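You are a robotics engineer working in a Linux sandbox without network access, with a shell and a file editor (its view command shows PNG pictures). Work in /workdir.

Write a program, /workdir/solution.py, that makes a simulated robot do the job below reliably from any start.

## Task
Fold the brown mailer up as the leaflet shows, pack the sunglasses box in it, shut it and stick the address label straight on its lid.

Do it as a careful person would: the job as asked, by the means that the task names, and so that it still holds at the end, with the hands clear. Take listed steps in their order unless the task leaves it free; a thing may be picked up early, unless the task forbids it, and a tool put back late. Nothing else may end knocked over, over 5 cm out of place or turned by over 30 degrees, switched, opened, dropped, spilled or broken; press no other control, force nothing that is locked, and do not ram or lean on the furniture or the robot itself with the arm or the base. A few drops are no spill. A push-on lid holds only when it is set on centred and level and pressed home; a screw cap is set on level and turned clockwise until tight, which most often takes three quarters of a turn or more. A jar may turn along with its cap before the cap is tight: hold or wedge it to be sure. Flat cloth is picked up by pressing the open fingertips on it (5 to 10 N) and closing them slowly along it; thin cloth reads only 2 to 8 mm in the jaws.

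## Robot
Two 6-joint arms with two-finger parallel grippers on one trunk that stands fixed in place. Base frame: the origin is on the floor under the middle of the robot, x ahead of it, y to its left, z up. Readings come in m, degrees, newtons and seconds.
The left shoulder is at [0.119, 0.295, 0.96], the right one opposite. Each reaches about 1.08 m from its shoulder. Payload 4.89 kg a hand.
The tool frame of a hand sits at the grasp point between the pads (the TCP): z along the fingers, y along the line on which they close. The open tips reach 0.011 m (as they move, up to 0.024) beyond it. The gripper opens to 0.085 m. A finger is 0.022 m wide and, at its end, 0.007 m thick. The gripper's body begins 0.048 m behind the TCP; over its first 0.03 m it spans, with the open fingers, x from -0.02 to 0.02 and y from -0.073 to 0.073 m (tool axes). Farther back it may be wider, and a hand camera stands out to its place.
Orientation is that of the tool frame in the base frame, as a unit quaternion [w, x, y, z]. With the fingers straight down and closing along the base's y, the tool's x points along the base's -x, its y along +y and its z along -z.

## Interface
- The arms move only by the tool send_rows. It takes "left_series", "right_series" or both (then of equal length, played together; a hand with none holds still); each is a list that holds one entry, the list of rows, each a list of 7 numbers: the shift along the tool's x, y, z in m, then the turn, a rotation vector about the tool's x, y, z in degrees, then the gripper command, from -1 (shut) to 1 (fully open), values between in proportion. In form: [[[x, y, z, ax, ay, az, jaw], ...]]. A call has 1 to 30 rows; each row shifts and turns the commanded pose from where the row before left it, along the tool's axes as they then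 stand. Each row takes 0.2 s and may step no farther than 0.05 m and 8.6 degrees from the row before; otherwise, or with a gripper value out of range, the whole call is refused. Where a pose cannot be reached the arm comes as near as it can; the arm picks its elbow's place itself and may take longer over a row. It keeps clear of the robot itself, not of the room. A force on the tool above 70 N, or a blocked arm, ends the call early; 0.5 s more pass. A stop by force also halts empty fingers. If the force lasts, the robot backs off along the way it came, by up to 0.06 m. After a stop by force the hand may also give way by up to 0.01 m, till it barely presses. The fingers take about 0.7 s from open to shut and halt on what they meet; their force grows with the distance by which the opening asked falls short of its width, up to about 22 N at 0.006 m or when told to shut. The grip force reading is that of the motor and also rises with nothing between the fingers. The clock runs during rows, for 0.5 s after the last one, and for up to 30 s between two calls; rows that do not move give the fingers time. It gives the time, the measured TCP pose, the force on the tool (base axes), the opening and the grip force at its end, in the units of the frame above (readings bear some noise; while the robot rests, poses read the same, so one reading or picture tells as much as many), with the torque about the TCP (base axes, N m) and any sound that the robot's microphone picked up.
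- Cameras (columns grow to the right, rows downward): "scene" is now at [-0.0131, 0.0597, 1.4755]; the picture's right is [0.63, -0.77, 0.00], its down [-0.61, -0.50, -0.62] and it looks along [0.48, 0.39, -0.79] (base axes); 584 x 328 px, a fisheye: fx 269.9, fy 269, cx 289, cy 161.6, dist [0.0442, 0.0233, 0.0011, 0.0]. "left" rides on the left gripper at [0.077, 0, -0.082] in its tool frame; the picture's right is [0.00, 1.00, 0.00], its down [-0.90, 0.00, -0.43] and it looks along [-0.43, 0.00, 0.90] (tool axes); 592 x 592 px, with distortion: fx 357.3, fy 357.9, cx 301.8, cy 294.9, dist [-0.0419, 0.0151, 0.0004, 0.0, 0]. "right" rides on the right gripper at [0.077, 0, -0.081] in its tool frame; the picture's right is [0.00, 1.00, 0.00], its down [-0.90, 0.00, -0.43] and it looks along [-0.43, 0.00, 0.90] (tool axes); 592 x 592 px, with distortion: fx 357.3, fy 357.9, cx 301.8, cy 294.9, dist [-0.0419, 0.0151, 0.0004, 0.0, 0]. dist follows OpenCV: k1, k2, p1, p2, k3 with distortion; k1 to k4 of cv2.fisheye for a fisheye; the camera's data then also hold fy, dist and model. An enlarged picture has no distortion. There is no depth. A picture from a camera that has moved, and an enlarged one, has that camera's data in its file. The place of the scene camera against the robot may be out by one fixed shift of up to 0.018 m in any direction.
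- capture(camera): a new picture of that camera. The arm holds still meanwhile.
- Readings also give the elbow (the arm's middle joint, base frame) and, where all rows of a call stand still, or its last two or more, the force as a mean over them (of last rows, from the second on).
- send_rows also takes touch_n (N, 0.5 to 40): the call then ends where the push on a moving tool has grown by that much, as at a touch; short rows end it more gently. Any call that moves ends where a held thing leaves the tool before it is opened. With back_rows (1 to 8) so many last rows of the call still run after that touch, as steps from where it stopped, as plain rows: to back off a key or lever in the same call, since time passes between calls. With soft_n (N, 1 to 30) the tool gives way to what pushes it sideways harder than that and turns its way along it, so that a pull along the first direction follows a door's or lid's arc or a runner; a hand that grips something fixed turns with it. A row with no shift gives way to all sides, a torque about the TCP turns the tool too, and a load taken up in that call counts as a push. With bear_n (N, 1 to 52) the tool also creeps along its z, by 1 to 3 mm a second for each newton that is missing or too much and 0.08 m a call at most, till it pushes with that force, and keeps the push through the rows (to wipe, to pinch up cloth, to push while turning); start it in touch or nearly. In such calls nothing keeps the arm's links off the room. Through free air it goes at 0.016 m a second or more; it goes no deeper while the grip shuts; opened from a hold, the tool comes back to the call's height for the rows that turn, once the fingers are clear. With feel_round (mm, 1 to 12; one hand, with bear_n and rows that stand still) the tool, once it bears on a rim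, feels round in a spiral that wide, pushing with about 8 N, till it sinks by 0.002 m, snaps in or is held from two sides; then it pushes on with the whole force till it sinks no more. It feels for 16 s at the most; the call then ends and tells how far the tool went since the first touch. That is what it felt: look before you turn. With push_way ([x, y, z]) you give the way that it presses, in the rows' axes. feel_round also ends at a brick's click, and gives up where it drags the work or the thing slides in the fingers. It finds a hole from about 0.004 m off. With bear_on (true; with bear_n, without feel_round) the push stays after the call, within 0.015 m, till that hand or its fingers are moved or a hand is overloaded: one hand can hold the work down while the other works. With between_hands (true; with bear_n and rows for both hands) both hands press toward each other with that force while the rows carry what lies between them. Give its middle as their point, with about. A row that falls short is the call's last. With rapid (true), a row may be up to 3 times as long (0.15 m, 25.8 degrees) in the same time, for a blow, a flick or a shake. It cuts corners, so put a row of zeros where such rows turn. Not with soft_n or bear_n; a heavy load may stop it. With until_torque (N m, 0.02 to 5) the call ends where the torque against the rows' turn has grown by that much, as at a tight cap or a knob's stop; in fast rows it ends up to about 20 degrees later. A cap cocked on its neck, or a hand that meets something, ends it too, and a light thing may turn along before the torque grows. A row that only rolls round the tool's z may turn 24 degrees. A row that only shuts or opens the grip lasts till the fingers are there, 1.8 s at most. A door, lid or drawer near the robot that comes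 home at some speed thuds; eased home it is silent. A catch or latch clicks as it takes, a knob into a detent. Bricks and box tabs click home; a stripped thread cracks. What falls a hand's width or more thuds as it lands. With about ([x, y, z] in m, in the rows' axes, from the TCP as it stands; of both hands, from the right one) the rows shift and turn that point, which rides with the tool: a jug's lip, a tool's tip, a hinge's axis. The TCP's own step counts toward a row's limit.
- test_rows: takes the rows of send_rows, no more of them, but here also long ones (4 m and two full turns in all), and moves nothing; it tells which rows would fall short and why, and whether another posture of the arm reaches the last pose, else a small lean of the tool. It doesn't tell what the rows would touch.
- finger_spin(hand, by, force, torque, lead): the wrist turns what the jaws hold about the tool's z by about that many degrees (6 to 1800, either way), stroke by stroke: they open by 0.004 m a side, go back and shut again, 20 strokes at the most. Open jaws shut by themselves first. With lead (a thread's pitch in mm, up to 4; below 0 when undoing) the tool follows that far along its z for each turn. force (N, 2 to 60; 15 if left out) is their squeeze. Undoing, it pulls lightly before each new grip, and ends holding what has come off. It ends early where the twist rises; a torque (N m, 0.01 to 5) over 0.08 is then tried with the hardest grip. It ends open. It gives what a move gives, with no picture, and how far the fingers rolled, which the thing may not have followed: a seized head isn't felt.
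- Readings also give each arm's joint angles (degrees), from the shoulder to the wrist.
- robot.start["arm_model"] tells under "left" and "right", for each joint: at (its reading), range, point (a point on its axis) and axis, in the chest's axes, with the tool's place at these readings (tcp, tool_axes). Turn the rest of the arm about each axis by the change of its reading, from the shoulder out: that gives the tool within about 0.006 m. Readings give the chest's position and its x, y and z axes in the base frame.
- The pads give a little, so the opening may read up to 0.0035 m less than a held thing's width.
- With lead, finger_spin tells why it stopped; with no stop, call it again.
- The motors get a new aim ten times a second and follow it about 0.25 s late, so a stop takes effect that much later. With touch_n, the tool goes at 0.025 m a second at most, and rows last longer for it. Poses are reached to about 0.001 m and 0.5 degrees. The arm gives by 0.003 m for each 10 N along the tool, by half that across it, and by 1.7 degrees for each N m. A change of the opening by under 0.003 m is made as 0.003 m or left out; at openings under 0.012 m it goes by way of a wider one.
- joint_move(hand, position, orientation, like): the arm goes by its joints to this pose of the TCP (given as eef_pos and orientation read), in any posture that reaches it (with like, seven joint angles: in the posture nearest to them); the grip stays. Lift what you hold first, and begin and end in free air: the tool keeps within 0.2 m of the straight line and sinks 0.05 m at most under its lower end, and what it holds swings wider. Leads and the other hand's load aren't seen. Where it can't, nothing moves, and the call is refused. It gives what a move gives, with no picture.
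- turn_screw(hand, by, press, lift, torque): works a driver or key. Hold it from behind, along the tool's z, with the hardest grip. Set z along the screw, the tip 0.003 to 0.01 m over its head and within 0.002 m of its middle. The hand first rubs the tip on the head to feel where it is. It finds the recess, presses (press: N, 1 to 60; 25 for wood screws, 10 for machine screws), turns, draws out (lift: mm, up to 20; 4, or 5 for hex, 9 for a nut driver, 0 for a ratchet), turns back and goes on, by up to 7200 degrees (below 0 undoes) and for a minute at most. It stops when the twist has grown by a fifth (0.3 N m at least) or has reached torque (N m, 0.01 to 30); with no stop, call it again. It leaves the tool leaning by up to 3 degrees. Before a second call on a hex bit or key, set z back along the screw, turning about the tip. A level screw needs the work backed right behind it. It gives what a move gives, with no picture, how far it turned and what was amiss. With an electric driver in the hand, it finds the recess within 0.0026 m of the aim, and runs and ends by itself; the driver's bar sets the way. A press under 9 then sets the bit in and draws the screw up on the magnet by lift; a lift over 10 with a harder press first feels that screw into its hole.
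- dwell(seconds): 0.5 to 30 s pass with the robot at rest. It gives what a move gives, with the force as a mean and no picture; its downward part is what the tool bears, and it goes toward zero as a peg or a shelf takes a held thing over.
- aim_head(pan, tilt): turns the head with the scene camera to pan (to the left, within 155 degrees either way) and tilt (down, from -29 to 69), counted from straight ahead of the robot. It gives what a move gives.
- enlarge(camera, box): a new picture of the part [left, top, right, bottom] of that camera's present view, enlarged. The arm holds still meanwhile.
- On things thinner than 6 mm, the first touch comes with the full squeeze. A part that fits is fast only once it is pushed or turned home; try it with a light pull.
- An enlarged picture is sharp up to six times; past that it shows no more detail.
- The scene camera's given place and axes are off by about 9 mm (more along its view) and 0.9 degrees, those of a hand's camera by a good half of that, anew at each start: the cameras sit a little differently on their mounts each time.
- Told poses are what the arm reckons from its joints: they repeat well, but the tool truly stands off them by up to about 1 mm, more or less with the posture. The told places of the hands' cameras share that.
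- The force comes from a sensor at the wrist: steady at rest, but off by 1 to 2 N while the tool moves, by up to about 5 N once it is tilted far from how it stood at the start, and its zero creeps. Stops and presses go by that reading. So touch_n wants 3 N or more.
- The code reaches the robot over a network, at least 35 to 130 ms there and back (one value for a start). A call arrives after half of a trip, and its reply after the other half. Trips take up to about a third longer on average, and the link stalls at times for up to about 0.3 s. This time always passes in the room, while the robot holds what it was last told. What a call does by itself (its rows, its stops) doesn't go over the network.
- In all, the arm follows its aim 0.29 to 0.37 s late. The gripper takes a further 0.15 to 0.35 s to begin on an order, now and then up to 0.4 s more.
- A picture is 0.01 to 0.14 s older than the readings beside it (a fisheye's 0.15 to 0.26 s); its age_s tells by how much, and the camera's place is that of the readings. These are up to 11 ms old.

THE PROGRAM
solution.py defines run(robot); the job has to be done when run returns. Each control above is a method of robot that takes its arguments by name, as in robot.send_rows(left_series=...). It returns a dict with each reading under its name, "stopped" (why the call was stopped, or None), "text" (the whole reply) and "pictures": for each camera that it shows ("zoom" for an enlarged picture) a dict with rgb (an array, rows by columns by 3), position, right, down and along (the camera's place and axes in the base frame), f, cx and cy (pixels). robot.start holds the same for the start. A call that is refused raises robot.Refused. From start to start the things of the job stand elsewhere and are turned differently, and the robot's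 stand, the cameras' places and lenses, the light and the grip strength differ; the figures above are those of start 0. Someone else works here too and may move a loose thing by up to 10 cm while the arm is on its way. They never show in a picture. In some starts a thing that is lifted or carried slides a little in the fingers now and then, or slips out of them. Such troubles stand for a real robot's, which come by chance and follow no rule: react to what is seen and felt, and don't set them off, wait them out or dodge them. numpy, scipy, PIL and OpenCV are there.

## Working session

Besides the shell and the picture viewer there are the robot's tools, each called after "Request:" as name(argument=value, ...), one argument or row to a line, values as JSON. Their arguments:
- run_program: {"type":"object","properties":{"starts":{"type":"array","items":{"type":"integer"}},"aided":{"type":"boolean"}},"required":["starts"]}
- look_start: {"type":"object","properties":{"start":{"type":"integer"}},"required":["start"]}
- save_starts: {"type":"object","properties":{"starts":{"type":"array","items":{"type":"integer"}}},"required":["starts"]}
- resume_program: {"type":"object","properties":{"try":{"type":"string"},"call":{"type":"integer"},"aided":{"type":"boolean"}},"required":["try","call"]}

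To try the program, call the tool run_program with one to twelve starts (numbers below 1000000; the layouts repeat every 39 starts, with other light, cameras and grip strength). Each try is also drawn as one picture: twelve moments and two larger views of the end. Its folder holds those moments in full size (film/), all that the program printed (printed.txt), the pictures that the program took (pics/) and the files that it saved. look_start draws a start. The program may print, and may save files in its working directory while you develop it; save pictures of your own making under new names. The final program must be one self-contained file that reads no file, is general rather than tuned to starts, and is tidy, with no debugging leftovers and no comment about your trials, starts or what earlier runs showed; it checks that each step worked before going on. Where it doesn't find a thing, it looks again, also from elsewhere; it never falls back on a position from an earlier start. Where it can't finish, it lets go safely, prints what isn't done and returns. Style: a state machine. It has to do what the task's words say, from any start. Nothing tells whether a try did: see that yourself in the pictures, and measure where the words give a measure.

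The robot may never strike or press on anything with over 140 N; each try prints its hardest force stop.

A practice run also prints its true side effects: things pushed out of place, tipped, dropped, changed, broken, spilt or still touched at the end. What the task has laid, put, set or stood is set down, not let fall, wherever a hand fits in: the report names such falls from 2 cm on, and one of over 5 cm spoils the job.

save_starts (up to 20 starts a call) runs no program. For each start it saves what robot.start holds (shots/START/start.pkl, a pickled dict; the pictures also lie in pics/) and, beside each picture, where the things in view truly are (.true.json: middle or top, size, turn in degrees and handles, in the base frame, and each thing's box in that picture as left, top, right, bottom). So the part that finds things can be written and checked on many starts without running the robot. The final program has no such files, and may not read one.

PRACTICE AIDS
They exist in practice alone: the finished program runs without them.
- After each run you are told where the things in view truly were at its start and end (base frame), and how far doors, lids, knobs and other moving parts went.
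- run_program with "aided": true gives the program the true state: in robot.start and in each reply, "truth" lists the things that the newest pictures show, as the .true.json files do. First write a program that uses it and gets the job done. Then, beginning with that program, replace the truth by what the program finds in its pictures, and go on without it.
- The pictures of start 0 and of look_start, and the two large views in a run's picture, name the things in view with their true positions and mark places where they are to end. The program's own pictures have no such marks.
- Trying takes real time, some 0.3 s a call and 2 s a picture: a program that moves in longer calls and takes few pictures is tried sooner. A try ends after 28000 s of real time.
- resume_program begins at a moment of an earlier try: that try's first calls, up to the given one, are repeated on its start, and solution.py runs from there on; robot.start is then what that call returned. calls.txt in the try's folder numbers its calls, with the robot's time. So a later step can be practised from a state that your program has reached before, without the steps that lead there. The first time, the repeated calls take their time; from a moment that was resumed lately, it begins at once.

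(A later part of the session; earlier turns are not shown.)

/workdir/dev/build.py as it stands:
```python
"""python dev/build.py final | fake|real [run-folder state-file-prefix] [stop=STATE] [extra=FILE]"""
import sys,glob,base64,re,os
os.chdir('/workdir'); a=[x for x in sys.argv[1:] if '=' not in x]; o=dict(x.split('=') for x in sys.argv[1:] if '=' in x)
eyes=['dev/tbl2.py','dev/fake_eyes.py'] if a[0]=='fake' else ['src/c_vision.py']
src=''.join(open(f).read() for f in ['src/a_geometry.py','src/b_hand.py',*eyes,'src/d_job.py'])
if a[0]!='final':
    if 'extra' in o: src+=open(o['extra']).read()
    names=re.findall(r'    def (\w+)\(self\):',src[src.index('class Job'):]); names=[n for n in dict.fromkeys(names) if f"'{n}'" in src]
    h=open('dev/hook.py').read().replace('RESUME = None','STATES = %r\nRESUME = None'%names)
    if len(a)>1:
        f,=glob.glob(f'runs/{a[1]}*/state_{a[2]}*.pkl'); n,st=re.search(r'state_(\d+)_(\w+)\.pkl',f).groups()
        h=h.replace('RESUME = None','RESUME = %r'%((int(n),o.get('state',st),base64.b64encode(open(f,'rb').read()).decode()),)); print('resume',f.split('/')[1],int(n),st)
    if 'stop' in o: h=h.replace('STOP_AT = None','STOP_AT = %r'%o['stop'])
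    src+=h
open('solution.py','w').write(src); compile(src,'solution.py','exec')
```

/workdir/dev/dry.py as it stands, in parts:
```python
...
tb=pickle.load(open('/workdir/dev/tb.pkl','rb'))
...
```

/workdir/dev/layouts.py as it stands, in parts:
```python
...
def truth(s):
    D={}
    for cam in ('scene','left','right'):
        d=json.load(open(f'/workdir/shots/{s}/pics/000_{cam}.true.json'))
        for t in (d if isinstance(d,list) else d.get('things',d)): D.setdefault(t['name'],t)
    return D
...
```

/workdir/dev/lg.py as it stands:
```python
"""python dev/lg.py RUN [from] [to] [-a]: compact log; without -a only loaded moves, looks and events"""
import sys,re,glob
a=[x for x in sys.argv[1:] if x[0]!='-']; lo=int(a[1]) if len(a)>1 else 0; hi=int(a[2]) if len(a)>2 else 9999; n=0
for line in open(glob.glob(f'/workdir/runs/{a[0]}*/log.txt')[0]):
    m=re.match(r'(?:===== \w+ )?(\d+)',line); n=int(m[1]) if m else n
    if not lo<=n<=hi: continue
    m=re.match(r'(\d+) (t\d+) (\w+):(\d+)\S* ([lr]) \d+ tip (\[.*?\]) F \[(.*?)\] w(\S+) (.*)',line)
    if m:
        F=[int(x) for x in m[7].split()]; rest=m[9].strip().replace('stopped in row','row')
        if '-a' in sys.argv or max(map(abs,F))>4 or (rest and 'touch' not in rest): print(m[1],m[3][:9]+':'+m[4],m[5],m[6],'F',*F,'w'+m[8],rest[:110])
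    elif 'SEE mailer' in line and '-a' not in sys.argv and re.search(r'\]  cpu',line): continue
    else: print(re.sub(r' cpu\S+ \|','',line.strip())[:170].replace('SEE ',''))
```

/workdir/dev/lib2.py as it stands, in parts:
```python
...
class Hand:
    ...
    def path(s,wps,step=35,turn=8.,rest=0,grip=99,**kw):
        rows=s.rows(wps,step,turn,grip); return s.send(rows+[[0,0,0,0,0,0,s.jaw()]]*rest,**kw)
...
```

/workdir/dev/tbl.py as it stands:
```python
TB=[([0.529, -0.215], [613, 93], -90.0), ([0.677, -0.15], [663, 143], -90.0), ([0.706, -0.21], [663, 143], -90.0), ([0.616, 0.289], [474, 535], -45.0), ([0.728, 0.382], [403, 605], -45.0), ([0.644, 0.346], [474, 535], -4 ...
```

```bash
cd /workdir && python dev/lg.py 056 0 400 -a | cut -c1-220
```

```text
===== square_wings 352
355 mailer [-442 165 27] err 0.3 0.0 0.6 l-wing83 r-wing89 M=[-442 165 1 26] B=[-447 173 21 26] L=[-134 305 75 -7] tuck=50 fw=90 lid=-1 rwing=94 lwing=84 rwt=87 lwt=8
356 square_wi:1672 r [-121 13 131] F -1 -1 0 w0.0 low=90 bw=90
357 square_wi:1673 r [-94 13 131] F -1 0 0 w0.0 lwing=97
358 square_wi:1674 r [1 -120 200] F 0 0 0 w0.0 lwing=92
===== shut 358
359 hover:1098 l [-168 -1 173] F 2 -2 -1 w0.0 
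362 mailer [-442 166 27] err 0.2 0.8 0.4 
363 hold_down:1114 l [-141 -0 126] F 3 -1 -1 w0.0 
364 hold_down:1114 l [-104 -1 62] F 2 -1 0 w0.0 row 22 touch
365 hold_down:1114 l [-104 -0 61] F 2 -2 14 w0.0 
367 mailer [-442 166 27] err 0.8 0.9 0.4 
368 shut:1696 r [0 84 145] F 2 1 1 w0.0 PIN[-104 -0 61][2 -2 14]
369 shut:1697 r [0 -3 123] F 3 3 6 w0.0 PIN[-104 -0 61][1 -1 14] M=[-441 165 1 26] lid=45 bw=91
370 shut:1700 r [0 -3 123] F 2 2 2 w69.6 PIN[-104 -0 61][1 -1 14] M=[-441 164 1 26] B=[-446 172 21 25] lid=44
371 shut:1701 r [1 -4 123] F 1 -3 3 w35.1 PIN[-104 -0 61][1 -2 14] M=[-441 165 1 26] B=[-446 173 21 26] tuck=114 lid=46 bw=90
372 shut:1702 r [0 -21 97] F -2 -5 2 w35.1 PIN[-104 -0 61][2 -2 14] lid=67
373 shut:1703 r [0 -20 96] F 0 0 0 w55.1 PIN[-104 -0 61][2 -2 14] tuck=103 fw=89
374 shut:1704 r [-0 -26 67] F 0 -1 2 w55.1 PIN[-104 -0 61][2 -1 14] tuck=92 lid=88
375 shut:1705 r [-0 -25 62] F 0 1 9 w56.0 PIN[-104 -0 61][1 -1 14] tuck=88 lid=91
376 shut:1706 r [-0 -26 195] F -1 -1 0 w55.1 PIN[-104 -0 61][2 -1 14] bw=91
377 shut:1707 l [-150 -1 141] F 2 -1 -2 w0.0 
378 stand_off:1123 l [-463 16 424] F 4 -2 -3 w85.3 
381 mailer [-441 165 26] err 0.1 -0.5 -0.2 lid89
===== peel_label 381
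```

```bash
cd /workdir && python dev/build.py real
```

```text
(no output)
```

Request:
run_program(
  starts=[118,124,127,131,140,152],
  aided=true,
)

```text
start 118: the program ran to its end; ended at 816 s after 429 calls; force stops 3, the hardest at 70 N; side effects: none; picture: runs/057_start118/film.png
truly, at the start (base frame, m): brown mailer middle [0.642, 0.358, 0.741], turned 13.0 degrees; sunglasses box middle [0.814, 0.152, 0.758], turned -90.0 degrees; brown mailer inside top [0.641, 0.361, 0.743], turned 13.0 degrees; address label middle [0.954, 0.288, 0.815], turned -8.0 degrees; brown mailer left back ear middle [0.504, 0.417, 0.741], turned to 0.0 degrees (shut 90.0, open 0.0); brown mailer left lid wing middle [0.494, 0.508, 0.741], turned to 0.0 degrees (shut 90.0, open 0.0); brown mailer left wall top middle [0.481, 0.32, 0.741], turned to -0.0 degrees (shut 90.0, open 0.0); brown mailer left outer wall middle [0.515, 0.328, 0.741], turned to -0.0 degrees (shut 90.0, open 0.0); brown mailer left inner wall middle [0.448, 0.313, 0.741], turned to -0.0 degrees (shut 90.0, open 0.0); brow pad middle [0.354, 0.556, 0.754], turned -45.0 degrees; ear grip middle [0.403, 0.605, 0.764], turned -45.0 degrees; brown mailer back wall middle [0.621, 0.446, 0.741], turned to -0.0 degrees (shut 90.0, open 0.0); brown mailer lid middle [0.601, 0.532, 0.741], turned to -0.0 degrees (shut 90.0, open 0.0); side shield middle [0.455, 0.657, 0.772], turned -45.0 degrees; brown mailer left front ear middle [0.544, 0.243, 0.741], turned to -0.0 degrees (shut 90.0, open 0.0); brown mailer tuck flap middle [0.582, 0.615, 0.741], turned to -0.0 degrees (shut 90.0, open 0.0)
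truly, at the end (base frame, m): brown mailer middle [0.619, 0.397, 0.741], turned -93.0 degrees; sunglasses box middle [0.627, 0.395, 0.761], turned 87.0 degrees; brown mailer inside top [0.623, 0.396, 0.743], turned -93.0 degrees; address label middle [0.954, 0.288, 0.815], turned -8.0 degrees; label feeder middle [0.958, 0.32, 0.777], turned -8.0 degrees; brown mailer right back ear middle [0.646, 0.3, 0.771], turned to 89.5 degrees (shut 90.0, open 0.0); brown mailer right wall top middle [0.613, 0.302, 0.805], turned to 84.4 degrees (shut 90.0, open 0.0); brown mailer right outer wall middle [0.613, 0.298, 0.773], turned to 89.6 degrees (shut 90.0, open 0.0); brown mailer right lid wing middle [0.615, 0.31, 0.779], turned to 90.3 degrees (shut 90.0, open 0.0); brown mailer right inner wall middle [0.614, 0.305, 0.774], turned to 94.9 degrees (shut 90.0, open 0.0); brown mailer back wall middle [0.677, 0.393, 0.773], turned to 91.1 degrees (shut 90.0, open 0.0); brown mailer right front ear middle [0.58, 0.304, 0.772], turned to 89.5 degrees (shut 90.0, open 0.0); brown mailer lid middle [0.619, 0.397, 0.802], turned to 91.2 degrees (shut 90.0, open 0.0); brown mailer tuck flap middle [0.563, 0.4, 0.772], turned to 88.4 degrees (shut 90.0, open 0.0); brown mailer front wall middle [0.56, 0.4, 0.773], turned to 89.3 degrees (shut 90.0, open 0.0); brown mailer left back ear middle [0.656, 0.49, 0.771], turned to 89.5 degrees (shut 90.0, open 0.0)
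truly, parts that move: brown mailer left back ear turns from 90 (shut) to 0 (open) degrees: 0 at the start, -72.8 to 157.6 on the way, 89.5 at the end; brown mailer left lid wing turns from 90 (shut) to 0 (open) degrees: 0 at the start, 0 to 157.5 on the way, 92.4 at the end; brown mailer left wall top turns from 90 (shut) to 0 (open) degrees: -0 at the start, -0 to 98.9 on the way, 87 at the end; brown mailer left outer wall turns from 90 (shut) to 0 (open) degrees: -0 at the start, -0 to 90.4 on the way, 89.6 at the end; brown mailer left inner wall turns from 90 (shut) to 0 (open) degrees: -0 at the start, -0 to 110 on the way, 92.3 at the end; brown mailer back wall turns from 90 (shut) to 0 (open) degrees: -0 at the start, -0.6 to 160.7 on the way, 91.1 at the end; brown mailer lid turns from 90 (shut) to 0 (open) degrees: -0 at the start, -1.1 to 91.2 on the way, 91.2 at the end; brown mailer left front ear turns from 90 (shut) to 0 (open) degrees: -0 at the start, -0 to 160.8 on the way, 89.5 at the end
0 survey; 20 make_room; 20 align; 78 lift_back; 102 raise_back; 131 raise_front; 154 present_side; 169 fold_ears; 185 raise_side; 194 roll_side; 207 fold_wing; 221 present_side; 237 fold_ears; 253 raise_side; 262 roll_side; 275 crease_tuck; 286 fold_wing; 297 face_front; 306 fetch_box; 318 fetch_box; 318 pick_box; 332 pack; 352 face_front; 352 square_wings; 355 shut; 380 peel_label; TROUBLE the left arm stopped: stopped in row 3 (left hand): the force on the tool passed its limit at 70 N (the readings are from after the stop); the commanded pose is now the measured one
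peel_label: the left arm stopped: stopped in row 3 (left hand): the force on the tool passed its limit at 70 N (the readings are from after the stop); the commanded pose is now the measured one
387 recover; TROUBLE the left arm stopped: out of reach
recover: the left arm stopped: out of reach
389 recover; TROUBLE the left arm stopped: out of reach
recover: the left arm stopped: out of reach
391 recover; TROUBLE the left arm stopped: out of reach
recover: the left arm stopped: out of reach
393 recover; TROUBLE the left arm stopped: out of reach
recover: the left arm stopped: out of reach
395 recover; 407 peel_label; TROUBLE the left arm stopped: stopped in row 6 (left hand): the force on the tool passed its limit at 70 N (the readings are from after the stop); the commanded pose is now the measured one
peel_label: the left arm stopped: stopped in row 6 (left hand): the force on the tool passed its limit at 70 N (the readings are from after the stop); the commanded pose is now the measured one
409 recover; 421 peel_label; TROUBLE the left arm stopped: stopped in row 6 (left hand): the force on the tool passed its limit at 70 N (the readings are from after the stop); the commanded pose is now the measured one
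peel_label: the left arm stopped: stopped in row 6 (left hand): the force on the tool passed its limit at 70 N (the readings are from after the stop); the commanded pose is now the measured one
423 recover; TROUBLE the left arm stopped: out of reach
recover: the left arm stopped: out of reach
425 recover; TROUBLE the left arm stopped: out of reach
recover: the left arm stopped: out of reach
Not done: sticking the label on

start 124: the program ran to its end; ended at 788 s after 412 calls; force stops 0; side effects: none; picture: runs/057_start124/film.png
truly, at the start (base frame, m): brown mailer middle [0.659, 0.333, 0.741], turned -61.0 degrees; sunglasses box middle [0.91, 0.044, 0.758], turned -102.0 degrees; brown mailer inside top [0.663, 0.335, 0.743], turned -61.0 degrees; address label middle [0.986, 0.161, 0.815], turned -42.0 degrees; left sport temple middle [0.578, 0.647, 0.816], turned -45.0 degrees; side shield middle [0.526, 0.587, 0.772], turned -45.0 degrees; ear grip middle [0.474, 0.535, 0.764], turned -45.0 degrees; brown mailer left inner wall middle [0.564, 0.508, 0.741], turned to 0.0 degrees (shut 90.0, open 0.0); brown mailer left wall top middle [0.58, 0.478, 0.741], turned to 0.0 degrees (shut 90.0, open 0.0); right sport temple middle [0.525, 0.699, 0.816], turned -45.0 degrees; brown mailer left outer wall middle [0.597, 0.448, 0.741], turned to -0.0 degrees (shut 90.0, open 0.0); brow pad middle [0.424, 0.485, 0.754], turned -45.0 degrees; side shield middle [0.465, 0.647, 0.772], turned -45.0 degrees; brown mailer left front ear middle [0.523, 0.397, 0.741], turned to -0.0 degrees (shut 90.0, open 0.0); ear grip middle [0.413, 0.595, 0.764], turned -45.0 degrees; brown mailer left back ear middle [0.68, 0.483, 0.741], turned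 to 0.0 degrees (shut 90.0, open 0.0)
truly, at the end (base frame, m): brown mailer middle [0.68, 0.322, 0.741], turned -100.0 degrees; sunglasses box middle [0.687, 0.32, 0.761], turned 81.0 degrees; brown mailer inside top [0.684, 0.321, 0.743], turned -100.0 degrees; address label middle [0.68, 0.306, 0.804], turned -100.0 degrees; brown mailer lid middle [0.68, 0.322, 0.802], turned to 91.5 degrees (shut 90.0, open 0.0); brown mailer right wall top middle [0.663, 0.228, 0.805], turned to 84.5 degrees (shut 90.0, open 0.0); brown mailer left wall top middle [0.696, 0.416, 0.805], turned to 85.2 degrees (shut 90.0, open 0.0); brown mailer front wall middle [0.621, 0.332, 0.773], turned to 89.4 degrees (shut 90.0, open 0.0); brown mailer tuck flap middle [0.624, 0.331, 0.772], turned to 88.1 degrees (shut 90.0, open 0.0); brown mailer right lid wing middle [0.666, 0.236, 0.779], turned to 91.0 degrees (shut 90.0, open 0.0); brown mailer right front ear middle [0.631, 0.234, 0.772], turned to 89.5 degrees (shut 90.0, open 0.0); brown mailer right inner wall middle [0.664, 0.232, 0.774], turned to 94.8 degrees (shut 90.0, open 0.0); brown mailer right outer wall middle [0.663, 0.225, 0.773], turned to 89.6 degrees (shut 90.0, open 0.0); brown mailer left lid wing middle [0.696, 0.407, 0.779], turned to 91.1 degrees (shut 90.0, open 0.0); brown mailer left front ear middle [0.663, 0.421, 0.772], turned to 89.5 degrees (shut 90.0, open 0.0); brown mailer back wall middle [0.737, 0.312, 0.773], turned to 90.8 degrees (shut 90.0, open 0.0)
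truly, parts that move: brown mailer left inner wall turns from 90 (shut) to 0 (open) degrees: 0 at the start, 0 to 110.4 on the way, 94.1 at the end; brown mailer left wall top turns from 90 (shut) to 0 (open) degrees: 0 at the start, 0 to 99 on the way, 85.2 at the end; brown mailer left outer wall turns from 90 (shut) to 0 (open) degrees: -0 at the start, -0 to 90.4 on the way, 89.6 at the end; brown mailer left front ear turns from 90 (shut) to 0 (open) degrees: -0 at the start, -1.1 to 159.4 on the way, 89.5 at the end; brown mailer left back ear turns from 90 (shut) to 0 (open) degrees: 0 at the start, -72.1 to 157.7 on the way, 89.5 at the end; brown mailer back wall turns from 90 (shut) to 0 (open) degrees: -0 at the start, -0.6 to 160.4 on the way, 90.8 at the end; brown mailer front wall turns from 90 (shut) to 0 (open) degrees: 0 at the start, -1.1 to 134.8 on the way, 89.4 at the end; brown mailer lid turns from 90 (shut) to 0 (open) degrees: -0 at the start, -0.9 to 91.5 on the way, 91.5 at the end
0 survey; 20 make_room; 20 align; 42 lift_back; 66 raise_back; 95 raise_front; 118 present_side; 133 fold_ears; 149 raise_side; 158 roll_side; 172 fold_wing; 186 present_side; 202 fold_ears; 218 raise_side; 227 roll_side; 240 crease_tuck; 251 fold_wing; 262 face_front; 271 fetch_box; 283 fetch_box; 283 pick_box; 297 pack; 317 face_front; 317 square_wings; 323 shut; 347 peel_label; 366 stick_label; 383 rub_label; The label lies 0.5 degrees from straight.
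The mailer is folded, packed, shut and labelled.

start 127: the program ran to its end; ended at 772 s after 417 calls; force stops 0; side effects: none; picture: runs/057_start127/film.png
truly, at the start (base frame, m): brown mailer middle [0.593, -0.23, 0.741], turned -78.0 degrees; sunglasses box middle [0.606, -0.504, 0.758], turned -14.0 degrees; brown mailer inside top [0.597, -0.229, 0.743], turned -78.0 degrees; address label middle [0.764, -0.495, 0.815], turned -56.0 degrees; ear grip middle [0.613, 0.093, 0.764], turned -90.0 degrees; brown mailer left inner wall middle [0.552, -0.035, 0.741], turned to 0.0 degrees (shut 90.0, open 0.0); brow pad middle [0.543, 0.093, 0.754], turned -90.0 degrees; brown mailer left wall top middle [0.559, -0.069, 0.741], turned to 0.0 degrees (shut 90.0, open 0.0); brown mailer left outer wall middle [0.566, -0.103, 0.741], turned to -0.0 degrees (shut 90.0, open 0.0); side shield middle [0.686, 0.093, 0.772], turned -90.0 degrees; brown mailer right front ear middle [0.532, -0.367, 0.741], turned to -0.0 degrees (shut 90.0, open 0.0); brown mailer left back ear middle [0.655, -0.093, 0.741], turned to 0.0 degrees (shut 90.0, open 0.0); left sport temple middle [0.766, 0.099, 0.816], turned -90.0 degrees; brown mailer left front ear middle [0.481, -0.13, 0.741], turned to -0.0 degrees (shut 90.0, open 0.0); ear grip middle [0.613, 0.179, 0.764], turned -90.0 degrees; brow pad middle [0.543, 0.179, 0.754], turned -90.0 degrees
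truly, at the end (base frame, m): brown mailer middle [0.614, -0.206, 0.741], turned -70.0 degrees; sunglasses box middle [0.623, -0.202, 0.761], turned -70.0 degrees; brown mailer inside top [0.618, -0.204, 0.743], turned -70.0 degrees; address label middle [0.619, -0.22, 0.804], turned -70.0 degrees; brown mailer lid middle [0.615, -0.205, 0.802], turned to 91.5 degrees (shut 90.0, open 0.0); brown mailer right wall top middle [0.648, -0.295, 0.805], turned to 86.7 degrees (shut 90.0, open 0.0); brown mailer left wall top middle [0.581, -0.116, 0.805], turned to 85.7 degrees (shut 90.0, open 0.0); brown mailer front wall middle [0.559, -0.226, 0.773], turned to 89.4 degrees (shut 90.0, open 0.0); brown mailer tuck flap middle [0.562, -0.225, 0.772], turned to 88.1 degrees (shut 90.0, open 0.0); brown mailer right lid wing middle [0.645, -0.286, 0.779], turned to 92.6 degrees (shut 90.0, open 0.0); brown mailer right front ear middle [0.617, -0.306, 0.772], turned to 89.5 degrees (shut 90.0, open 0.0); brown mailer right inner wall middle [0.646, -0.291, 0.774], turned to 92.7 degrees (shut 90.0, open 0.0); brown mailer right outer wall middle [0.649, -0.298, 0.773], turned to 89.6 degrees (shut 90.0, open 0.0); brown mailer left lid wing middle [0.585, -0.124, 0.779], turned to 91.9 degrees (shut 90.0, open 0.0); brown mailer left front ear middle [0.55, -0.128, 0.772], turned to 89.5 degrees (shut 90.0, open 0.0); brown mailer back wall middle [0.669, -0.185, 0.773], turned to 90.8 degrees (shut 90.0, open 0.0)
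truly, parts that move: brown mailer left inner wall turns from 90 (shut) to 0 (open) degrees: 0 at the start, 0 to 110.4 on the way, 93.6 at the end; brown mailer left wall top turns from 90 (shut) to 0 (open) degrees: 0 at the start, -0.3 to 86.8 on the way, 85.7 at the end; brown mailer left outer wall turns from 90 (shut) to 0 (open) degrees: -0 at the start, -0 to 90.5 on the way, 89.6 at the end; brown mailer right front ear turns from 90 (shut) to 0 (open) degrees: -0 at the start, -0.3 to 157.9 on the way, 89.5 at the end; brown mailer left back ear turns from 90 (shut) to 0 (open) degrees: 0 at the start, -74.3 to 153.4 on the way, 89.5 at the end; brown mailer left front ear turns from 90 (shut) to 0 (open) degrees: -0 at the start, -0.3 to 160.7 on the way, 89.5 at the end; brown mailer right inner wall turns from 90 (shut) to 0 (open) degrees: 0 at the start, 0 to 110.7 on the way, 92.7 at the end; brown mailer right wall top turns from 90 (shut) to 0 (open) degrees: 0 at the start, 0 to 98.9 on the way, 86.7 at the end
0 survey; 20 make_room; 20 align; 54 lift_back; 78 raise_back; 107 raise_front; 130 present_side; 145 fold_ears; 161 raise_side; 170 roll_side; 183 fold_wing; 197 present_side; 213 fold_ears; 229 raise_side; 238 roll_side; 251 crease_tuck; 262 fold_wing; 273 face_front; 282 fetch_box; 294 fetch_box; 294 pick_box; 308 pack; 326 face_front; 326 square_wings; 329 shut; 353 peel_label; 371 stick_label; 388 rub_label; The label lies 0.4 degrees from straight.
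The mailer is folded, packed, shut and labelled.

start 131: the program ran to its end; ended at 771 s after 420 calls; force stops 0; side effects: none; picture: runs/057_start131/film.png
truly, at the start (base frame, m): brown mailer middle [0.688, 0.315, 0.741], turned -30.0 degrees; sunglasses box middle [0.939, 0.017, 0.758], turned -143.0 degrees; brown mailer inside top [0.69, 0.319, 0.743], turned -30.0 degrees; address label middle [0.973, 0.25, 0.815], turned -67.0 degrees; brow pad middle [0.424, 0.485, 0.754], turned -45.0 degrees; ear grip middle [0.474, 0.535, 0.764], turned -45.0 degrees; brown mailer left inner wall middle [0.515, 0.413, 0.741], turned to 0.0 degrees (shut 90.0, open 0.0); brow pad middle [0.363, 0.546, 0.754], turned -45.0 degrees; ear grip middle [0.413, 0.595, 0.764], turned -45.0 degrees; side shield middle [0.526, 0.587, 0.772], turned -45.0 degrees; brown mailer left wall top middle [0.545, 0.397, 0.741], turned to 0.0 degrees (shut 90.0, open 0.0); left sport temple middle [0.578, 0.647, 0.816], turned -45.0 degrees; side shield middle [0.465, 0.647, 0.772], turned -45.0 degrees; brown mailer left outer wall middle [0.575, 0.379, 0.741], turned to -0.0 degrees (shut 90.0, open 0.0); brown mailer left front ear middle [0.539, 0.297, 0.741], turned to -0.0 degrees (shut 90.0, open 0.0); right sport temple middle [0.525, 0.699, 0.816], turned -45.0 degrees
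truly, at the end (base frame, m): brown mailer middle [0.68, 0.325, 0.741], turned -98.0 degrees; sunglasses box middle [0.687, 0.323, 0.761], turned -97.0 degrees; brown mailer inside top [0.684, 0.325, 0.743], turned -98.0 degrees; address label middle [0.679, 0.311, 0.804], turned -98.0 degrees; brown mailer lid middle [0.681, 0.325, 0.802], turned to 91.5 degrees (shut 90.0, open 0.0); brown mailer right wall top middle [0.667, 0.231, 0.805], turned to 85.4 degrees (shut 90.0, open 0.0); brown mailer left wall top middle [0.693, 0.419, 0.805], turned to 85.0 degrees (shut 90.0, open 0.0); brown mailer front wall middle [0.621, 0.333, 0.773], turned to 89.4 degrees (shut 90.0, open 0.0); brown mailer tuck flap middle [0.624, 0.333, 0.772], turned to 88.1 degrees (shut 90.0, open 0.0); brown mailer right lid wing middle [0.669, 0.239, 0.779], turned to 90.4 degrees (shut 90.0, open 0.0); brown mailer right front ear middle [0.635, 0.235, 0.772], turned to 89.5 degrees (shut 90.0, open 0.0); brown mailer right inner wall middle [0.668, 0.235, 0.774], turned to 93.9 degrees (shut 90.0, open 0.0); brown mailer left lid wing middle [0.693, 0.411, 0.779], turned to 90.7 degrees (shut 90.0, open 0.0); brown mailer right outer wall middle [0.667, 0.227, 0.773], turned to 89.6 degrees (shut 90.0, open 0.0); brown mailer left front ear middle [0.66, 0.424, 0.772], turned to 89.5 degrees (shut 90.0, open 0.0); brown mailer left inner wall middle [0.692, 0.416, 0.774], turned to 94.4 degrees (shut 90.0, open 0.0)
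truly, parts that move: brown mailer left inner wall turns from 90 (shut) to 0 (open) degrees: 0 at the start, 0 to 109.6 on the way, 94.4 at the end; brown mailer left wall top turns from 90 (shut) to 0 (open) degrees: 0 at the start, 0 to 97.1 on the way, 85 at the end; brown mailer left outer wall turns from 90 (shut) to 0 (open) degrees: -0 at the start, -0 to 90.4 on the way, 89.6 at the end; brown mailer left front ear turns from 90 (shut) to 0 (open) degrees: -0 at the start, -0 to 161.6 on the way, 89.5 at the end; brown mailer back wall turns from 90 (shut) to 0 (open) degrees: -0 at the start, -0.5 to 160.4 on the way, 90.8 at the end; brown mailer left back ear turns from 90 (shut) to 0 (open) degrees: 0 at the start, -72.1 to 154.4 on the way, 89.5 at the end; brown mailer lid turns from 90 (shut) to 0 (open) degrees: -0 at the start, -1.5 to 91.5 on the way, 91.5 at the end; brown mailer left lid wing turns from 90 (shut) to 0 (open) degrees: 0 at the start, 0 to 154.6 on the way, 90.7 at the end
0 survey; 20 make_room; 20 align; 54 lift_back; 78 raise_back; 107 raise_front; 130 present_side; 145 fold_ears; 161 raise_side; 170 roll_side; 183 fold_wing; 197 present_side; 213 fold_ears; 229 raise_side; 238 roll_side; 251 crease_tuck; 262 fold_wing; 273 face_front; 282 fetch_box; 294 fetch_box; 294 pick_box; 308 pack; 327 face_front; 327 square_wings; 330 shut; 355 peel_label; 374 stick_label; 391 rub_label; The label lies 0.2 degrees from straight.
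The mailer is folded, packed, shut and labelled.

start 140: the program ran to its end; ended at 779 s after 419 calls; force stops 0; side effects: none; picture: runs/057_start140/film.png
truly, at the start (base frame, m): brown mailer middle [0.696, -0.149, 0.741], turned -62.0 degrees; sunglasses box middle [0.598, -0.483, 0.758], turned 55.0 degrees; brown mailer inside top [0.7, -0.147, 0.743], turned -62.0 degrees; address label middle [0.856, -0.454, 0.815], turned -99.0 degrees; brown mailer left wall top middle [0.618, -0.004, 0.741], turned to 0.0 degrees (shut 90.0, open 0.0); brown mailer left inner wall middle [0.602, 0.026, 0.741], turned to 0.0 degrees (shut 90.0, open 0.0); brown mailer left outer wall middle [0.635, -0.035, 0.741], turned to -0.0 degrees (shut 90.0, open 0.0); brown mailer left front ear middle [0.56, -0.085, 0.741], turned to -0.0 degrees (shut 90.0, open 0.0); ear grip middle [0.663, 0.143, 0.764], turned -90.0 degrees; brow pad middle [0.593, 0.143, 0.754], turned -90.0 degrees; brown mailer left back ear middle [0.717, 0.0, 0.741], turned to 0.0 degrees (shut 90.0, open 0.0); side shield middle [0.736, 0.143, 0.772], turned -90.0 degrees; left sport temple middle [0.816, 0.149, 0.816], turned -90.0 degrees; brown mailer front wall middle [0.617, -0.192, 0.741], turned to 0.0 degrees (shut 90.0, open 0.0); brown mailer left lid wing middle [0.802, 0.033, 0.741], turned to 0.0 degrees (shut 90.0, open 0.0); ear grip middle [0.663, 0.229, 0.764], turned -90.0 degrees
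truly, at the end (base frame, m): brown mailer middle [0.661, -0.158, 0.741], turned -66.0 degrees; sunglasses box middle [0.669, -0.153, 0.761], turned 115.0 degrees; brown mailer inside top [0.665, -0.157, 0.743], turned -66.0 degrees; address label middle [0.668, -0.171, 0.804], turned -66.0 degrees; brown mailer lid middle [0.662, -0.158, 0.802], turned to 91.5 degrees (shut 90.0, open 0.0); brown mailer right wall top middle [0.7, -0.245, 0.805], turned to 83.4 degrees (shut 90.0, open 0.0); brown mailer left wall top middle [0.622, -0.072, 0.805], turned to 81.5 degrees (shut 90.0, open 0.0); brown mailer front wall middle [0.607, -0.183, 0.773], turned to 89.4 degrees (shut 90.0, open 0.0); brown mailer tuck flap middle [0.61, -0.181, 0.772], turned to 88.1 degrees (shut 90.0, open 0.0); brown mailer right lid wing middle [0.697, -0.236, 0.779], turned to 93.9 degrees (shut 90.0, open 0.0); brown mailer right front ear middle [0.67, -0.258, 0.772], turned to 89.5 degrees (shut 90.0, open 0.0); brown mailer right inner wall middle [0.699, -0.241, 0.774], turned to 95.9 degrees (shut 90.0, open 0.0); brown mailer right outer wall middle [0.702, -0.248, 0.773], turned to 89.6 degrees (shut 90.0, open 0.0); brown mailer left lid wing middle [0.626, -0.079, 0.779], turned to 91.7 degrees (shut 90.0, open 0.0); brown mailer left front ear middle [0.592, -0.085, 0.772], turned to 89.5 degrees (shut 90.0, open 0.0); brown mailer back wall middle [0.714, -0.134, 0.773], turned to 90.8 degrees (shut 90.0, open 0.0)
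truly, parts that move: brown mailer left wall top turns from 90 (shut) to 0 (open) degrees: 0 at the start, -0.3 to 87.9 on the way, 81.5 at the end; brown mailer left inner wall turns from 90 (shut) to 0 (open) degrees: 0 at the start, 0 to 109.3 on the way, 97.8 at the end; brown mailer left outer wall turns from 90 (shut) to 0 (open) degrees: -0 at the start, -0 to 90.4 on the way, 89.6 at the end; brown mailer left front ear turns from 90 (shut) to 0 (open) degrees: -0 at the start, -3 to 159.9 on the way, 89.5 at the end; brown mailer left back ear turns from 90 (shut) to 0 (open) degrees: 0 at the start, -74 to 154 on the way, 89.5 at the end; brown mailer front wall turns from 90 (shut) to 0 (open) degrees: 0 at the start, -1 to 136 on the way, 89.4 at the end; brown mailer left lid wing turns from 90 (shut) to 0 (open) degrees: 0 at the start, 0 to 156.4 on the way, 91.7 at the end; brown mailer right front ear turns from 90 (shut) to 0 (open) degrees: -0 at the start, -3 to 162.2 on the way, 89.5 at the end
0 survey; 20 make_room; 20 align; 54 lift_back; 78 raise_back; 107 raise_front; 130 present_side; 145 fold_ears; 161 raise_side; 170 roll_side; 183 fold_wing; 197 present_side; 213 fold_ears; 229 raise_side; 238 roll_side; 252 crease_tuck; 263 fold_wing; 274 face_front; 283 fetch_box; 295 fetch_box; 295 pick_box; 309 pack; 327 face_front; 327 square_wings; 330 shut; 355 peel_label; 373 stick_label; 390 rub_label; The label lies 0.1 degrees from straight.
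The mailer is folded, packed, shut and labelled.

start 152: the program ran to its end; ended at 750 s after 408 calls; force stops 0; side effects: none; picture: runs/057_start152/film.png
truly, at the start (base frame, m): brown mailer middle [0.616, 0.289, 0.741], turned -51.0 degrees; sunglasses box middle [0.884, 0.054, 0.758], turned 41.0 degrees; brown mailer inside top [0.619, 0.292, 0.743], turned -51.0 degrees; address label middle [0.988, 0.234, 0.815], turned -28.0 degrees; ear grip middle [0.474, 0.535, 0.764], turned -45.0 degrees; left sport temple middle [0.578, 0.647, 0.816], turned -45.0 degrees; side shield middle [0.526, 0.587, 0.772], turned -45.0 degrees; brow pad middle [0.424, 0.485, 0.754], turned -45.0 degrees; brown mailer left inner wall middle [0.492, 0.445, 0.741], turned to 0.0 degrees (shut 90.0, open 0.0); brown mailer left wall top middle [0.513, 0.418, 0.741], turned to 0.0 degrees (shut 90.0, open 0.0); ear grip middle [0.413, 0.595, 0.764], turned -45.0 degrees; right sport temple middle [0.525, 0.699, 0.816], turned -45.0 degrees; brown mailer left outer wall middle [0.535, 0.391, 0.741], turned to -0.0 degrees (shut 90.0, open 0.0); brown mailer right front ear middle [0.622, 0.139, 0.741], turned to -0.0 degrees (shut 90.0, open 0.0); side shield middle [0.465, 0.647, 0.772], turned -45.0 degrees; brown mailer right inner wall middle [0.741, 0.134, 0.741], turned to 0.0 degrees (shut 90.0, open 0.0)
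truly, at the end (base frame, m): brown mailer middle [0.685, 0.324, 0.741], turned -98.0 degrees; sunglasses box middle [0.694, 0.322, 0.761], turned 82.0 degrees; brown mailer inside top [0.689, 0.324, 0.743], turned -98.0 degrees; address label middle [0.686, 0.307, 0.804], turned -97.0 degrees; brown mailer lid middle [0.686, 0.324, 0.802], turned to 91.5 degrees (shut 90.0, open 0.0); brown mailer right wall top middle [0.672, 0.23, 0.805], turned to 85.7 degrees (shut 90.0, open 0.0); brown mailer left wall top middle [0.698, 0.419, 0.805], turned to 85.9 degrees (shut 90.0, open 0.0); brown mailer front wall middle [0.626, 0.332, 0.773], turned to 89.4 degrees (shut 90.0, open 0.0); brown mailer tuck flap middle [0.629, 0.332, 0.772], turned to 88.1 degrees (shut 90.0, open 0.0); brown mailer right lid wing middle [0.674, 0.238, 0.779], turned to 91.5 degrees (shut 90.0, open 0.0); brown mailer right front ear middle [0.64, 0.234, 0.772], turned to 89.5 degrees (shut 90.0, open 0.0); brown mailer right inner wall middle [0.673, 0.234, 0.774], turned to 93.7 degrees (shut 90.0, open 0.0); brown mailer right outer wall middle [0.672, 0.227, 0.773], turned to 89.6 degrees (shut 90.0, open 0.0); brown mailer left lid wing middle [0.698, 0.41, 0.779], turned to 91.7 degrees (shut 90.0, open 0.0); brown mailer left front ear middle [0.665, 0.423, 0.772], turned to 89.5 degrees (shut 90.0, open 0.0); brown mailer back wall middle [0.743, 0.316, 0.773], turned to 90.8 degrees (shut 90.0, open 0.0)
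truly, parts that move: brown mailer left inner wall turns from 90 (shut) to 0 (open) degrees: 0 at the start, 0 to 108.7 on the way, 93.4 at the end; brown mailer left wall top turns from 90 (shut) to 0 (open) degrees: 0 at the start, 0 to 99 on the way, 85.9 at the end; brown mailer left outer wall turns from 90 (shut) to 0 (open) degrees: -0 at the start, -0 to 90.4 on the way, 89.6 at the end; brown mailer right front ear turns from 90 (shut) to 0 (open) degrees: -0 at the start, -0.9 to 160.8 on the way, 89.5 at the end; brown mailer right inner wall turns from 90 (shut) to 0 (open) degrees: 0 at the start, 0 to 109.6 on the way, 93.7 at the end; brown mailer left back ear turns from 90 (shut) to 0 (open) degrees: 0 at the start, -72.4 to 158.6 on the way, 89.5 at the end; brown mailer back wall turns from 90 (shut) to 0 (open) degrees: -0 at the start, -0.7 to 160.6 on the way, 90.8 at the end; brown mailer lid turns from 90 (shut) to 0 (open) degrees: -0 at the start, -0.6 to 91.5 on the way, 91.5 at the end
0 survey; 20 make_room; 20 align; 42 lift_back; 66 raise_back; 95 raise_front; 118 present_side; 133 fold_ears; 149 raise_side; 158 roll_side; 171 fold_wing; 185 present_side; 201 fold_ears; 217 raise_side; 226 roll_side; 239 crease_tuck; 250 fold_wing; 261 face_front; 270 fetch_box; 282 fetch_box; 282 pick_box; 296 pack; 315 face_front; 315 square_wings; 318 shut; 343 peel_label; 362 stick_label; 379 rub_label; The label lies 0.5 degrees from straight.
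The mailer is folded, packed, shut and labelled.
```

```bash
cd /workdir; python dev/lg.py 057_start118 378 430 -a | cut -c1-330
```

```text
380 mailer [-441 171 -48] err 1.7 -0.4 -0.4 
===== peel_label 380
381 peel_labe:1741 l [-140 -58 210] F 0 2 1 w49.6 
382 peel_labe:1741 l [-50 -94 205] F -12 9 -2 w46.4 
383 peel_labe:1743 l [-41 -87 127] F -14 6 8 w46.4 
386 feeder [-126 328 37] err -0.9 -4.4 0.0
387 peel_labe:1743 l [-38 -78 108] F -5 3 2 w46.4 row 3 (left hand): the force on the tool passed its limit at 70 N (the readings are from after the stop); the 
TROUBLE peel_label the left arm stopped: stopped in row 3 (left hand): the force on the tool passed its limit at 70 N (the readings are from after the stop); the commande
===== recover 387
388 free_hand:1021 l [-39 -80 110] F -1 2 3 w60.5 
389 free_hand:1022 l [-49 -94 135] F -6 12 -3 w60.5 time: 746.8 left_eef_pos: [0.8821, 0.1848, 0.8864] left_orientation: [-0.408, 0.88, -0.14, 0.2] left_ft_force:
TROUBLE recover the left arm stopped: out of reach
===== recover 389
390 free_hand:1021 l [-50 -97 138] F -1 3 2 w74.2 
391 free_hand:1022 l [-51 -98 148] F -9 14 -5 w74.2 time: 750.3 left_eef_pos: [0.8809, 0.1836, 0.8968] left_orientation: [-0.411, 0.877, -0.148, 0.2] left_ft_forc
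TROUBLE recover the left arm stopped: out of reach
===== recover 391
392 free_hand:1021 l [-53 -102 150] F 0 2 2 w85.1 
393 free_hand:1022 l [-55 -104 165] F -13 16 -8 w85.1 time: 753.7 left_eef_pos: [0.8788, 0.181, 0.9113] left_orientation: [-0.411, 0.876, -0.15, 0.203] left_ft_forc
TROUBLE recover the left arm stopped: out of reach
===== recover 393
394 free_hand:1021 l [-55 -104 165] F -13 16 -7 w85.1 
395 free_hand:1022 l [-59 -109 181] F -15 21 -9 w85.1 time: 756.3 left_eef_pos: [0.874, 0.1763, 0.9278] left_orientation: [-0.411, 0.877, -0.148, 0.201] left_ft_for
TROUBLE recover the left arm stopped: out of reach
===== recover 395
396 free_hand:1021 l [-59 -110 181] F -14 21 -10 w85.1 
397 free_hand:1022 l [-63 -115 199] F -17 25 -12 w85.1 
398 stand_off:1123 r [379 -265 425] F -3 2 1 w85.1 
399 sight:1129 l [14 -89 455] F 0 0 1 w85.1 
400 sight:1129 l [14 -89 456] F 1 0 0 w85.1 
403 mailer [-440 171 -48] err 1.6 0.5 -0.3 
404 sight:1129 l [-36 90 452] F 1 0 1 w85.1 
407 feeder [-127 331 37] err -0.1 -1.6 -0.3
===== peel_label 407
408 peel_labe:1741 l [-49 -96 215] F -16 15 1 w47.4 
409 peel_labe:1743 l [-40 -92 141] F -1 4 2 w47.4 row 6 (left hand): the force on the tool passed its limit at 70 N (the readings are from after the stop); the 
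TROUBLE peel_label the left arm stopped: stopped in row 6 (left hand): the force on the tool passed its limit at 70 N (the readings are from after the stop); the commande
===== recover 409
410 free_hand:1021 l [-42 -94 145] F -2 2 2 w60.5 
411 free_hand:1022 l [-73 -138 198] F -12 23 -6 w60.5 
412 stand_off:1123 r [377 -267 424] F -3 2 1 w85.1 
413 sight:1129 l [11 -89 455] F 0 1 0 w85.1 
414 sight:1129 l [11 -89 455] F 0 0 0 w85.1 
417 mailer [-440 171 -48] err 2.0 0.7 -0.3 
418 sight:1129 l [-40 92 451] F 1 0 0 w85.1 
421 feeder [-127 331 37] err 0.1 -1.4 -0.3
===== peel_label 421
422 peel_labe:1741 l [-49 -95 214] F -11 12 1 w46.4 
423 peel_labe:1743 l [-41 -89 135] F -3 2 3 w46.4 row 6 (left hand): the force on the tool passed its limit at 70 N (the readings are from after the stop); the 
TROUBLE peel_label the left arm stopped: stopped in row 6 (left hand): the force on the tool passed its limit at 70 N (the readings are from after the stop); the commande
===== recover 423
424 free_hand:1021 l [-42 -91 138] F -2 2 2 w60.5 
425 free_hand:1022 l [-57 -112 169] F -8 16 -4 w60.5 time: 808.1 left_eef_pos: [0.8715, 0.1711, 0.9205] left_orientation: [-0.407, 0.877, -0.144, 0.213] left_ft_fo
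TROUBLE recover the left arm stopped: out of reach
===== recover 425
426 free_hand:1021 l [-59 -116 173] F -1 3 3 w74.2 
427 free_hand:1022 l [-66 -126 192] F -13 21 -7 w74.2 time: 812.0 left_eef_pos: [0.8627, 0.1616, 0.9411] left_orientation: [-0.407, 0.876, -0.144, 0.214] left_ft_fo
TROUBLE recover the left arm stopped: out of reach
428 free_hand:1021 l [-68 -129 195] F -2 3 3 w85.1 
429 free_hand:1022 l [-69 -130 206] F -16 22 -10 w85.1 
```

View /workdir/runs/057_start118/film.png

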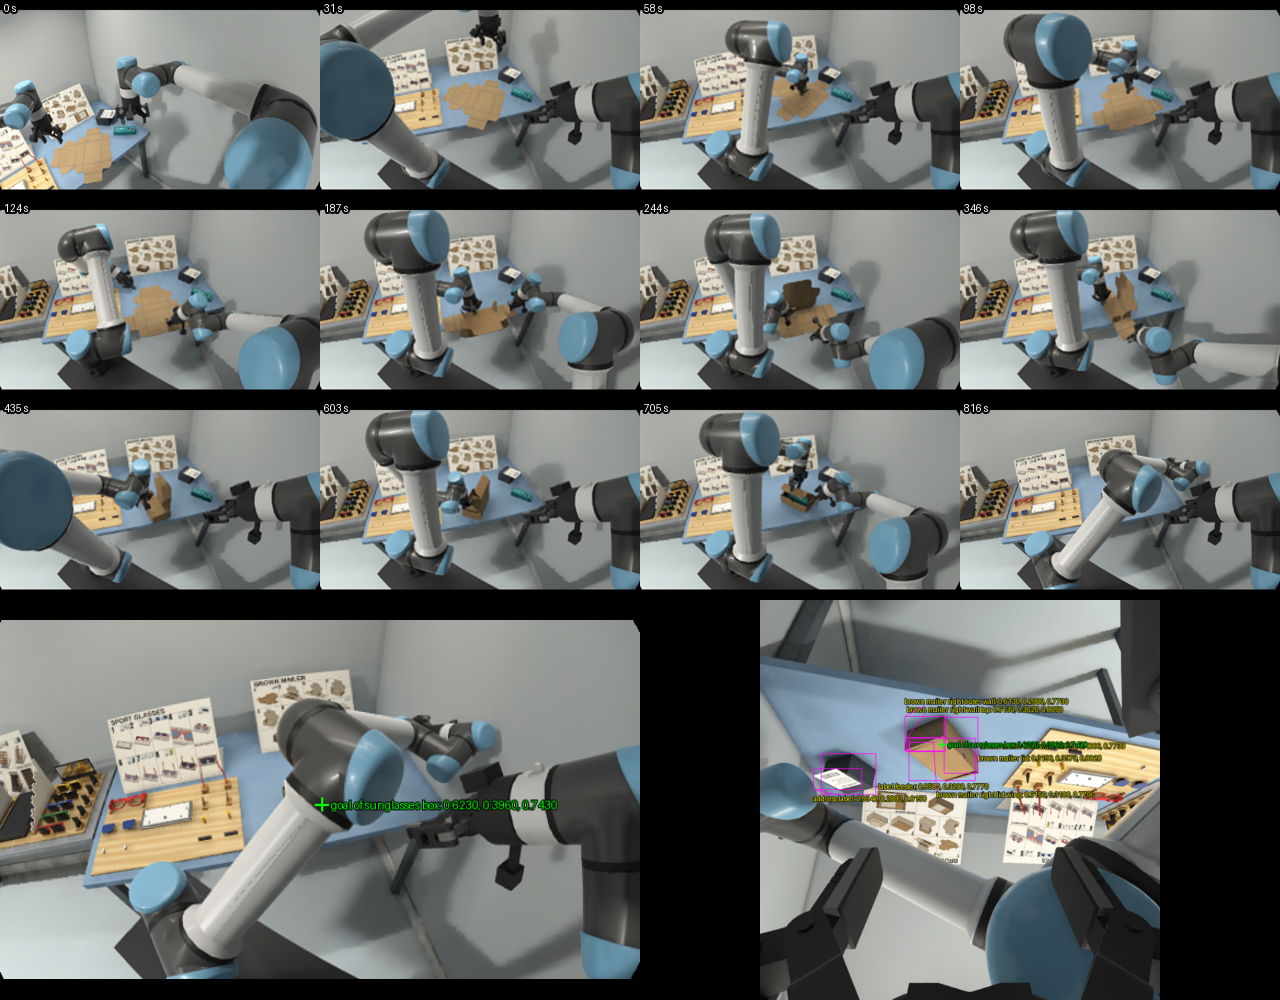

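```bash
cd /workdir && cat dev/dry.py | sed -n 1,45p; python - <<'E'
import sys; sys.path.insert(0,'dev')
from layouts import tb,truth
import numpy as np
out=[]
for n in sorted(tb):
    o,y=tb[n]; t=truth(n).get('address label')
    if not t: out.append(f'{n}:none'); continue
    c=np.array(t['centre'][:2])*1000-np.array(o[:2])*1000; a=np.radians(y)
    p=np.array([c[0]*np.cos(a)+c[1]*np.sin(a)-747,-c[0]*np.sin(a)+c[1]*np.cos(a)+166])
    out.append('%d%s:(%.0f,%.0f,%.0f)'%(n,'B' if y<-70 else 'A',*p,(t['yaw']-y+180)%360-180))
print(' '.join(out))
E
```

```text
"""offline dry run: python dev/dry.py '<body>' [layouts]  -> worst reach / clearances per call"""
import sys,os,re,pickle,numpy as np
sys.path.insert(0,'/workdir/dev'); from kin import Arm; import card
from scipy.spatial.transform import Rotation as Rot
from scipy.spatial.distance import cdist
os.chdir('/tmp')
tb=pickle.load(open('/workdir/dev/tb.pkl','rb'))
def tipz(g): return -32.6+np.sqrt(57.2**2-(g/2-5.5)**2)
def box(x,y,b,n=3):
    return np.array([(i,j,-k) for i in np.linspace(*x,n) for j in np.linspace(*y,n) for k in np.linspace(*b,n)])
FIX=np.vstack([box((-58,-30),(-20,20),(83,125)),box((65,100),(-14,14),(83,120)),box((20,65),(-12,12),(100,120)),box((-21,21),(-44,44),(48,100),4)]+[[(38*np.cos(a),38*np.sin(a),-b) for a in np.arange(0,6.28,.5) for b in (100,120,140)]])
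def grip(g):
    t=tipz(g); P=[FIX]; k=g/85
    for b,y,x in ((-t,g/2+7,11),(-t+7,g/2+13.5,11),(-t+37,g/2+20,11),(25+10*k,30+48*k,15),(45,48+30*k,18),(65,66+12*k,18),(80+15*k,55+23*k,21)):
        P.append([(i*x,j*y,-b) for i in(-1,0,1) for j in(-1,1)])
    P.append([(i*11,j*g/2,t-d) for i in(-1,1) for j in(-1,1) for d in(0,18,37)])
    return np.vstack(P)
def seg(a,b,r,n=6): return np.c_[np.linspace(a,b,n),np.full(n,r)]
def body(h,p,R,g):
    p=p*1000; z=R[:,2]; W=p-242*z; sg=1 if h=='left' else -1; S0=np.array([60,420*sg,960.]); D=W-S0
    a=np.arctan2(D[1],D[0])+sg*np.arcsin(min(1,133/np.hypot(*D[:2]))); rad=np.array([np.cos(a),np.sin(a),0]); lat=-sg*np.array([-np.sin(a),np.cos(a),0])
    d=np.cross(lat,z)*sg; sw=np.linalg.norm(d); d=-d/sw; W1=W+99.7*d; x,y=(W1-S0)@rad,(W1-S0)[2]; L=np.hypot(x,y)
    Lc=np.clip(L,40,816.9); el=180-np.degrees(np.arccos((425**2+392**2-Lc**2)/2/425/392)); sh=np.arctan2(y,x)+np.arccos((425**2+Lc**2-392**2)/2/425/Lc)
    E=S0+425*(rad*np.cos(sh)+np.array([0,0,np.sin(sh)]))+6*lat; F=W1-127*lat
    roll=np.degrees(np.arctan2(np.cross(d,R[:,0])@z,d@R[:,0])); G=p+grip(g)@R.T
    C=np.vstack([seg(S0+138*lat,E+131*lat,60,10),seg(E+150*lat,E-10*lat,60,4),seg(E,F,42,12),seg(F-20*lat,W1,42),seg(W1+20*d,W,42),seg(W-20*z,W+100*z,42),seg(S0-[0,0,100],S0+[0,0,10],62,3)])
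    return np.vstack([np.c_[G,np.zeros(len(G))],C]),len(G),dict(w1=273-(90-np.degrees(sh)+el+np.degrees(np.arctan2(-d[2],-d@rad))),reach=817-L,elbow=164-el,shoulder=95+90-np.degrees(sh),roll=175-abs(roll),wrist=np.degrees(np.arcsin(min(sw,1))))
def dbox(X,lo,hi):
    d=np.maximum(np.array(lo)-X[:,:3],X[:,:3]-np.array(hi)); return (np.linalg.norm(np.maximum(d,0),axis=1)+np.minimum(d.max(1),0)-X[:,3]).min()
class Dry:
    class Refused(Exception): pass
    def __init__(s,n):
        s.start=dict(pickle.load(open(f'/workdir/shots/{n}/start.pkl','rb'))); o,y=tb[n]; a=np.radians(y)
        s.TR=Rot.from_euler('z',a).as_matrix(); s.To=np.array([o[0]*1000,o[1]*1000,740]); s.arm={h:Arm(h) for h in('left','right')}
        s.q={h:np.array(s.start[h+'_joint angles'])[[0,1,3,4,5,6]] for h in s.arm}; s.g={h:85. for h in s.arm}
        s.pose={h:s.arm[h].fk(s.q[h])[:2] for h in s.arm}; s.n=0; s.score=(99,''); s.m=[277,-132,0]; s.yaw=y; s.out=[]; s.t=0; s.lid=False
        s.B={h:body(h,*s.pose[h],85) for h in s.arm}; s.start=s.reply()
    def reply(s,stopped=None):
        c=(s.To+s.TR@s.m)/1000; r=dict(stopped=stopped,text='',time=s.t,truth=[dict(name='brown mailer',centre=c,yaw=s.yaw)])
        r['pictures']={'scene':dict(position=np.array([0,0,1.5]),right=[0,-1,0],down=[-1,0,0],along=[0,0,-1],dist=[0,0],cx=0,cy=0,f=100,rgb=np.zeros((300,500,3)))}
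        for h,(p,R) in s.pose.items():
            x,y,z,w=Rot.from_matrix(R).as_quat(); r.update({h+'_eef_pos':p,h+'_orientation':[w,x,y,z],h+'_gripper_width':s.g[h]/1000,h+'_ft_force':[0,0,0],h+'_ft_torque':[0,0,0]})
        return r
    held=None
    def place(s,G):
0A:(-95,262,-4) 1A:(-133,331,37) 2B:(-136,324,17) 3B:(-147,231,-2) 4B:(-107,217,-7) 5A:(-191,339,-29) 6A:(-137,254,35) 7A:(-121,264,3) 8B:(-155,289,25) 9A:(-152,336,-17) 10B:(-159,317,34) 11A:(-197,305,22) 12A:(-140,289,0) 13A:(-141,317,5) 14A:(-193,317,-22) 15B:(-112,320,36) 16A:(-211,372,-17) 17A:(-155,223,-25) 18B:(-172,294,-4) 19B:(-126,289,11) 20A:(-154,292,-32) 21A:(-147,354,-32) 22A:(-140,289,0) 23B:(-150,359,-9) 24A:(-90,271,17) 25B:(-144,318,-17) 26A:(-149,342,-17) 27A:(-216,348,32) 28B:(-90,283,2) 29B:(-120,327,-3) 30B:(-121,297,-19) 31B:(-140,305,-7) 32A:(-120,304,18) 33A:(-217,266,-4) 34A:(-190,288,-25) 35A:(-171,317,17) 36A:(-171,325,12) 37A:(-201,271,1) 38A:(-178,342,-11)
```

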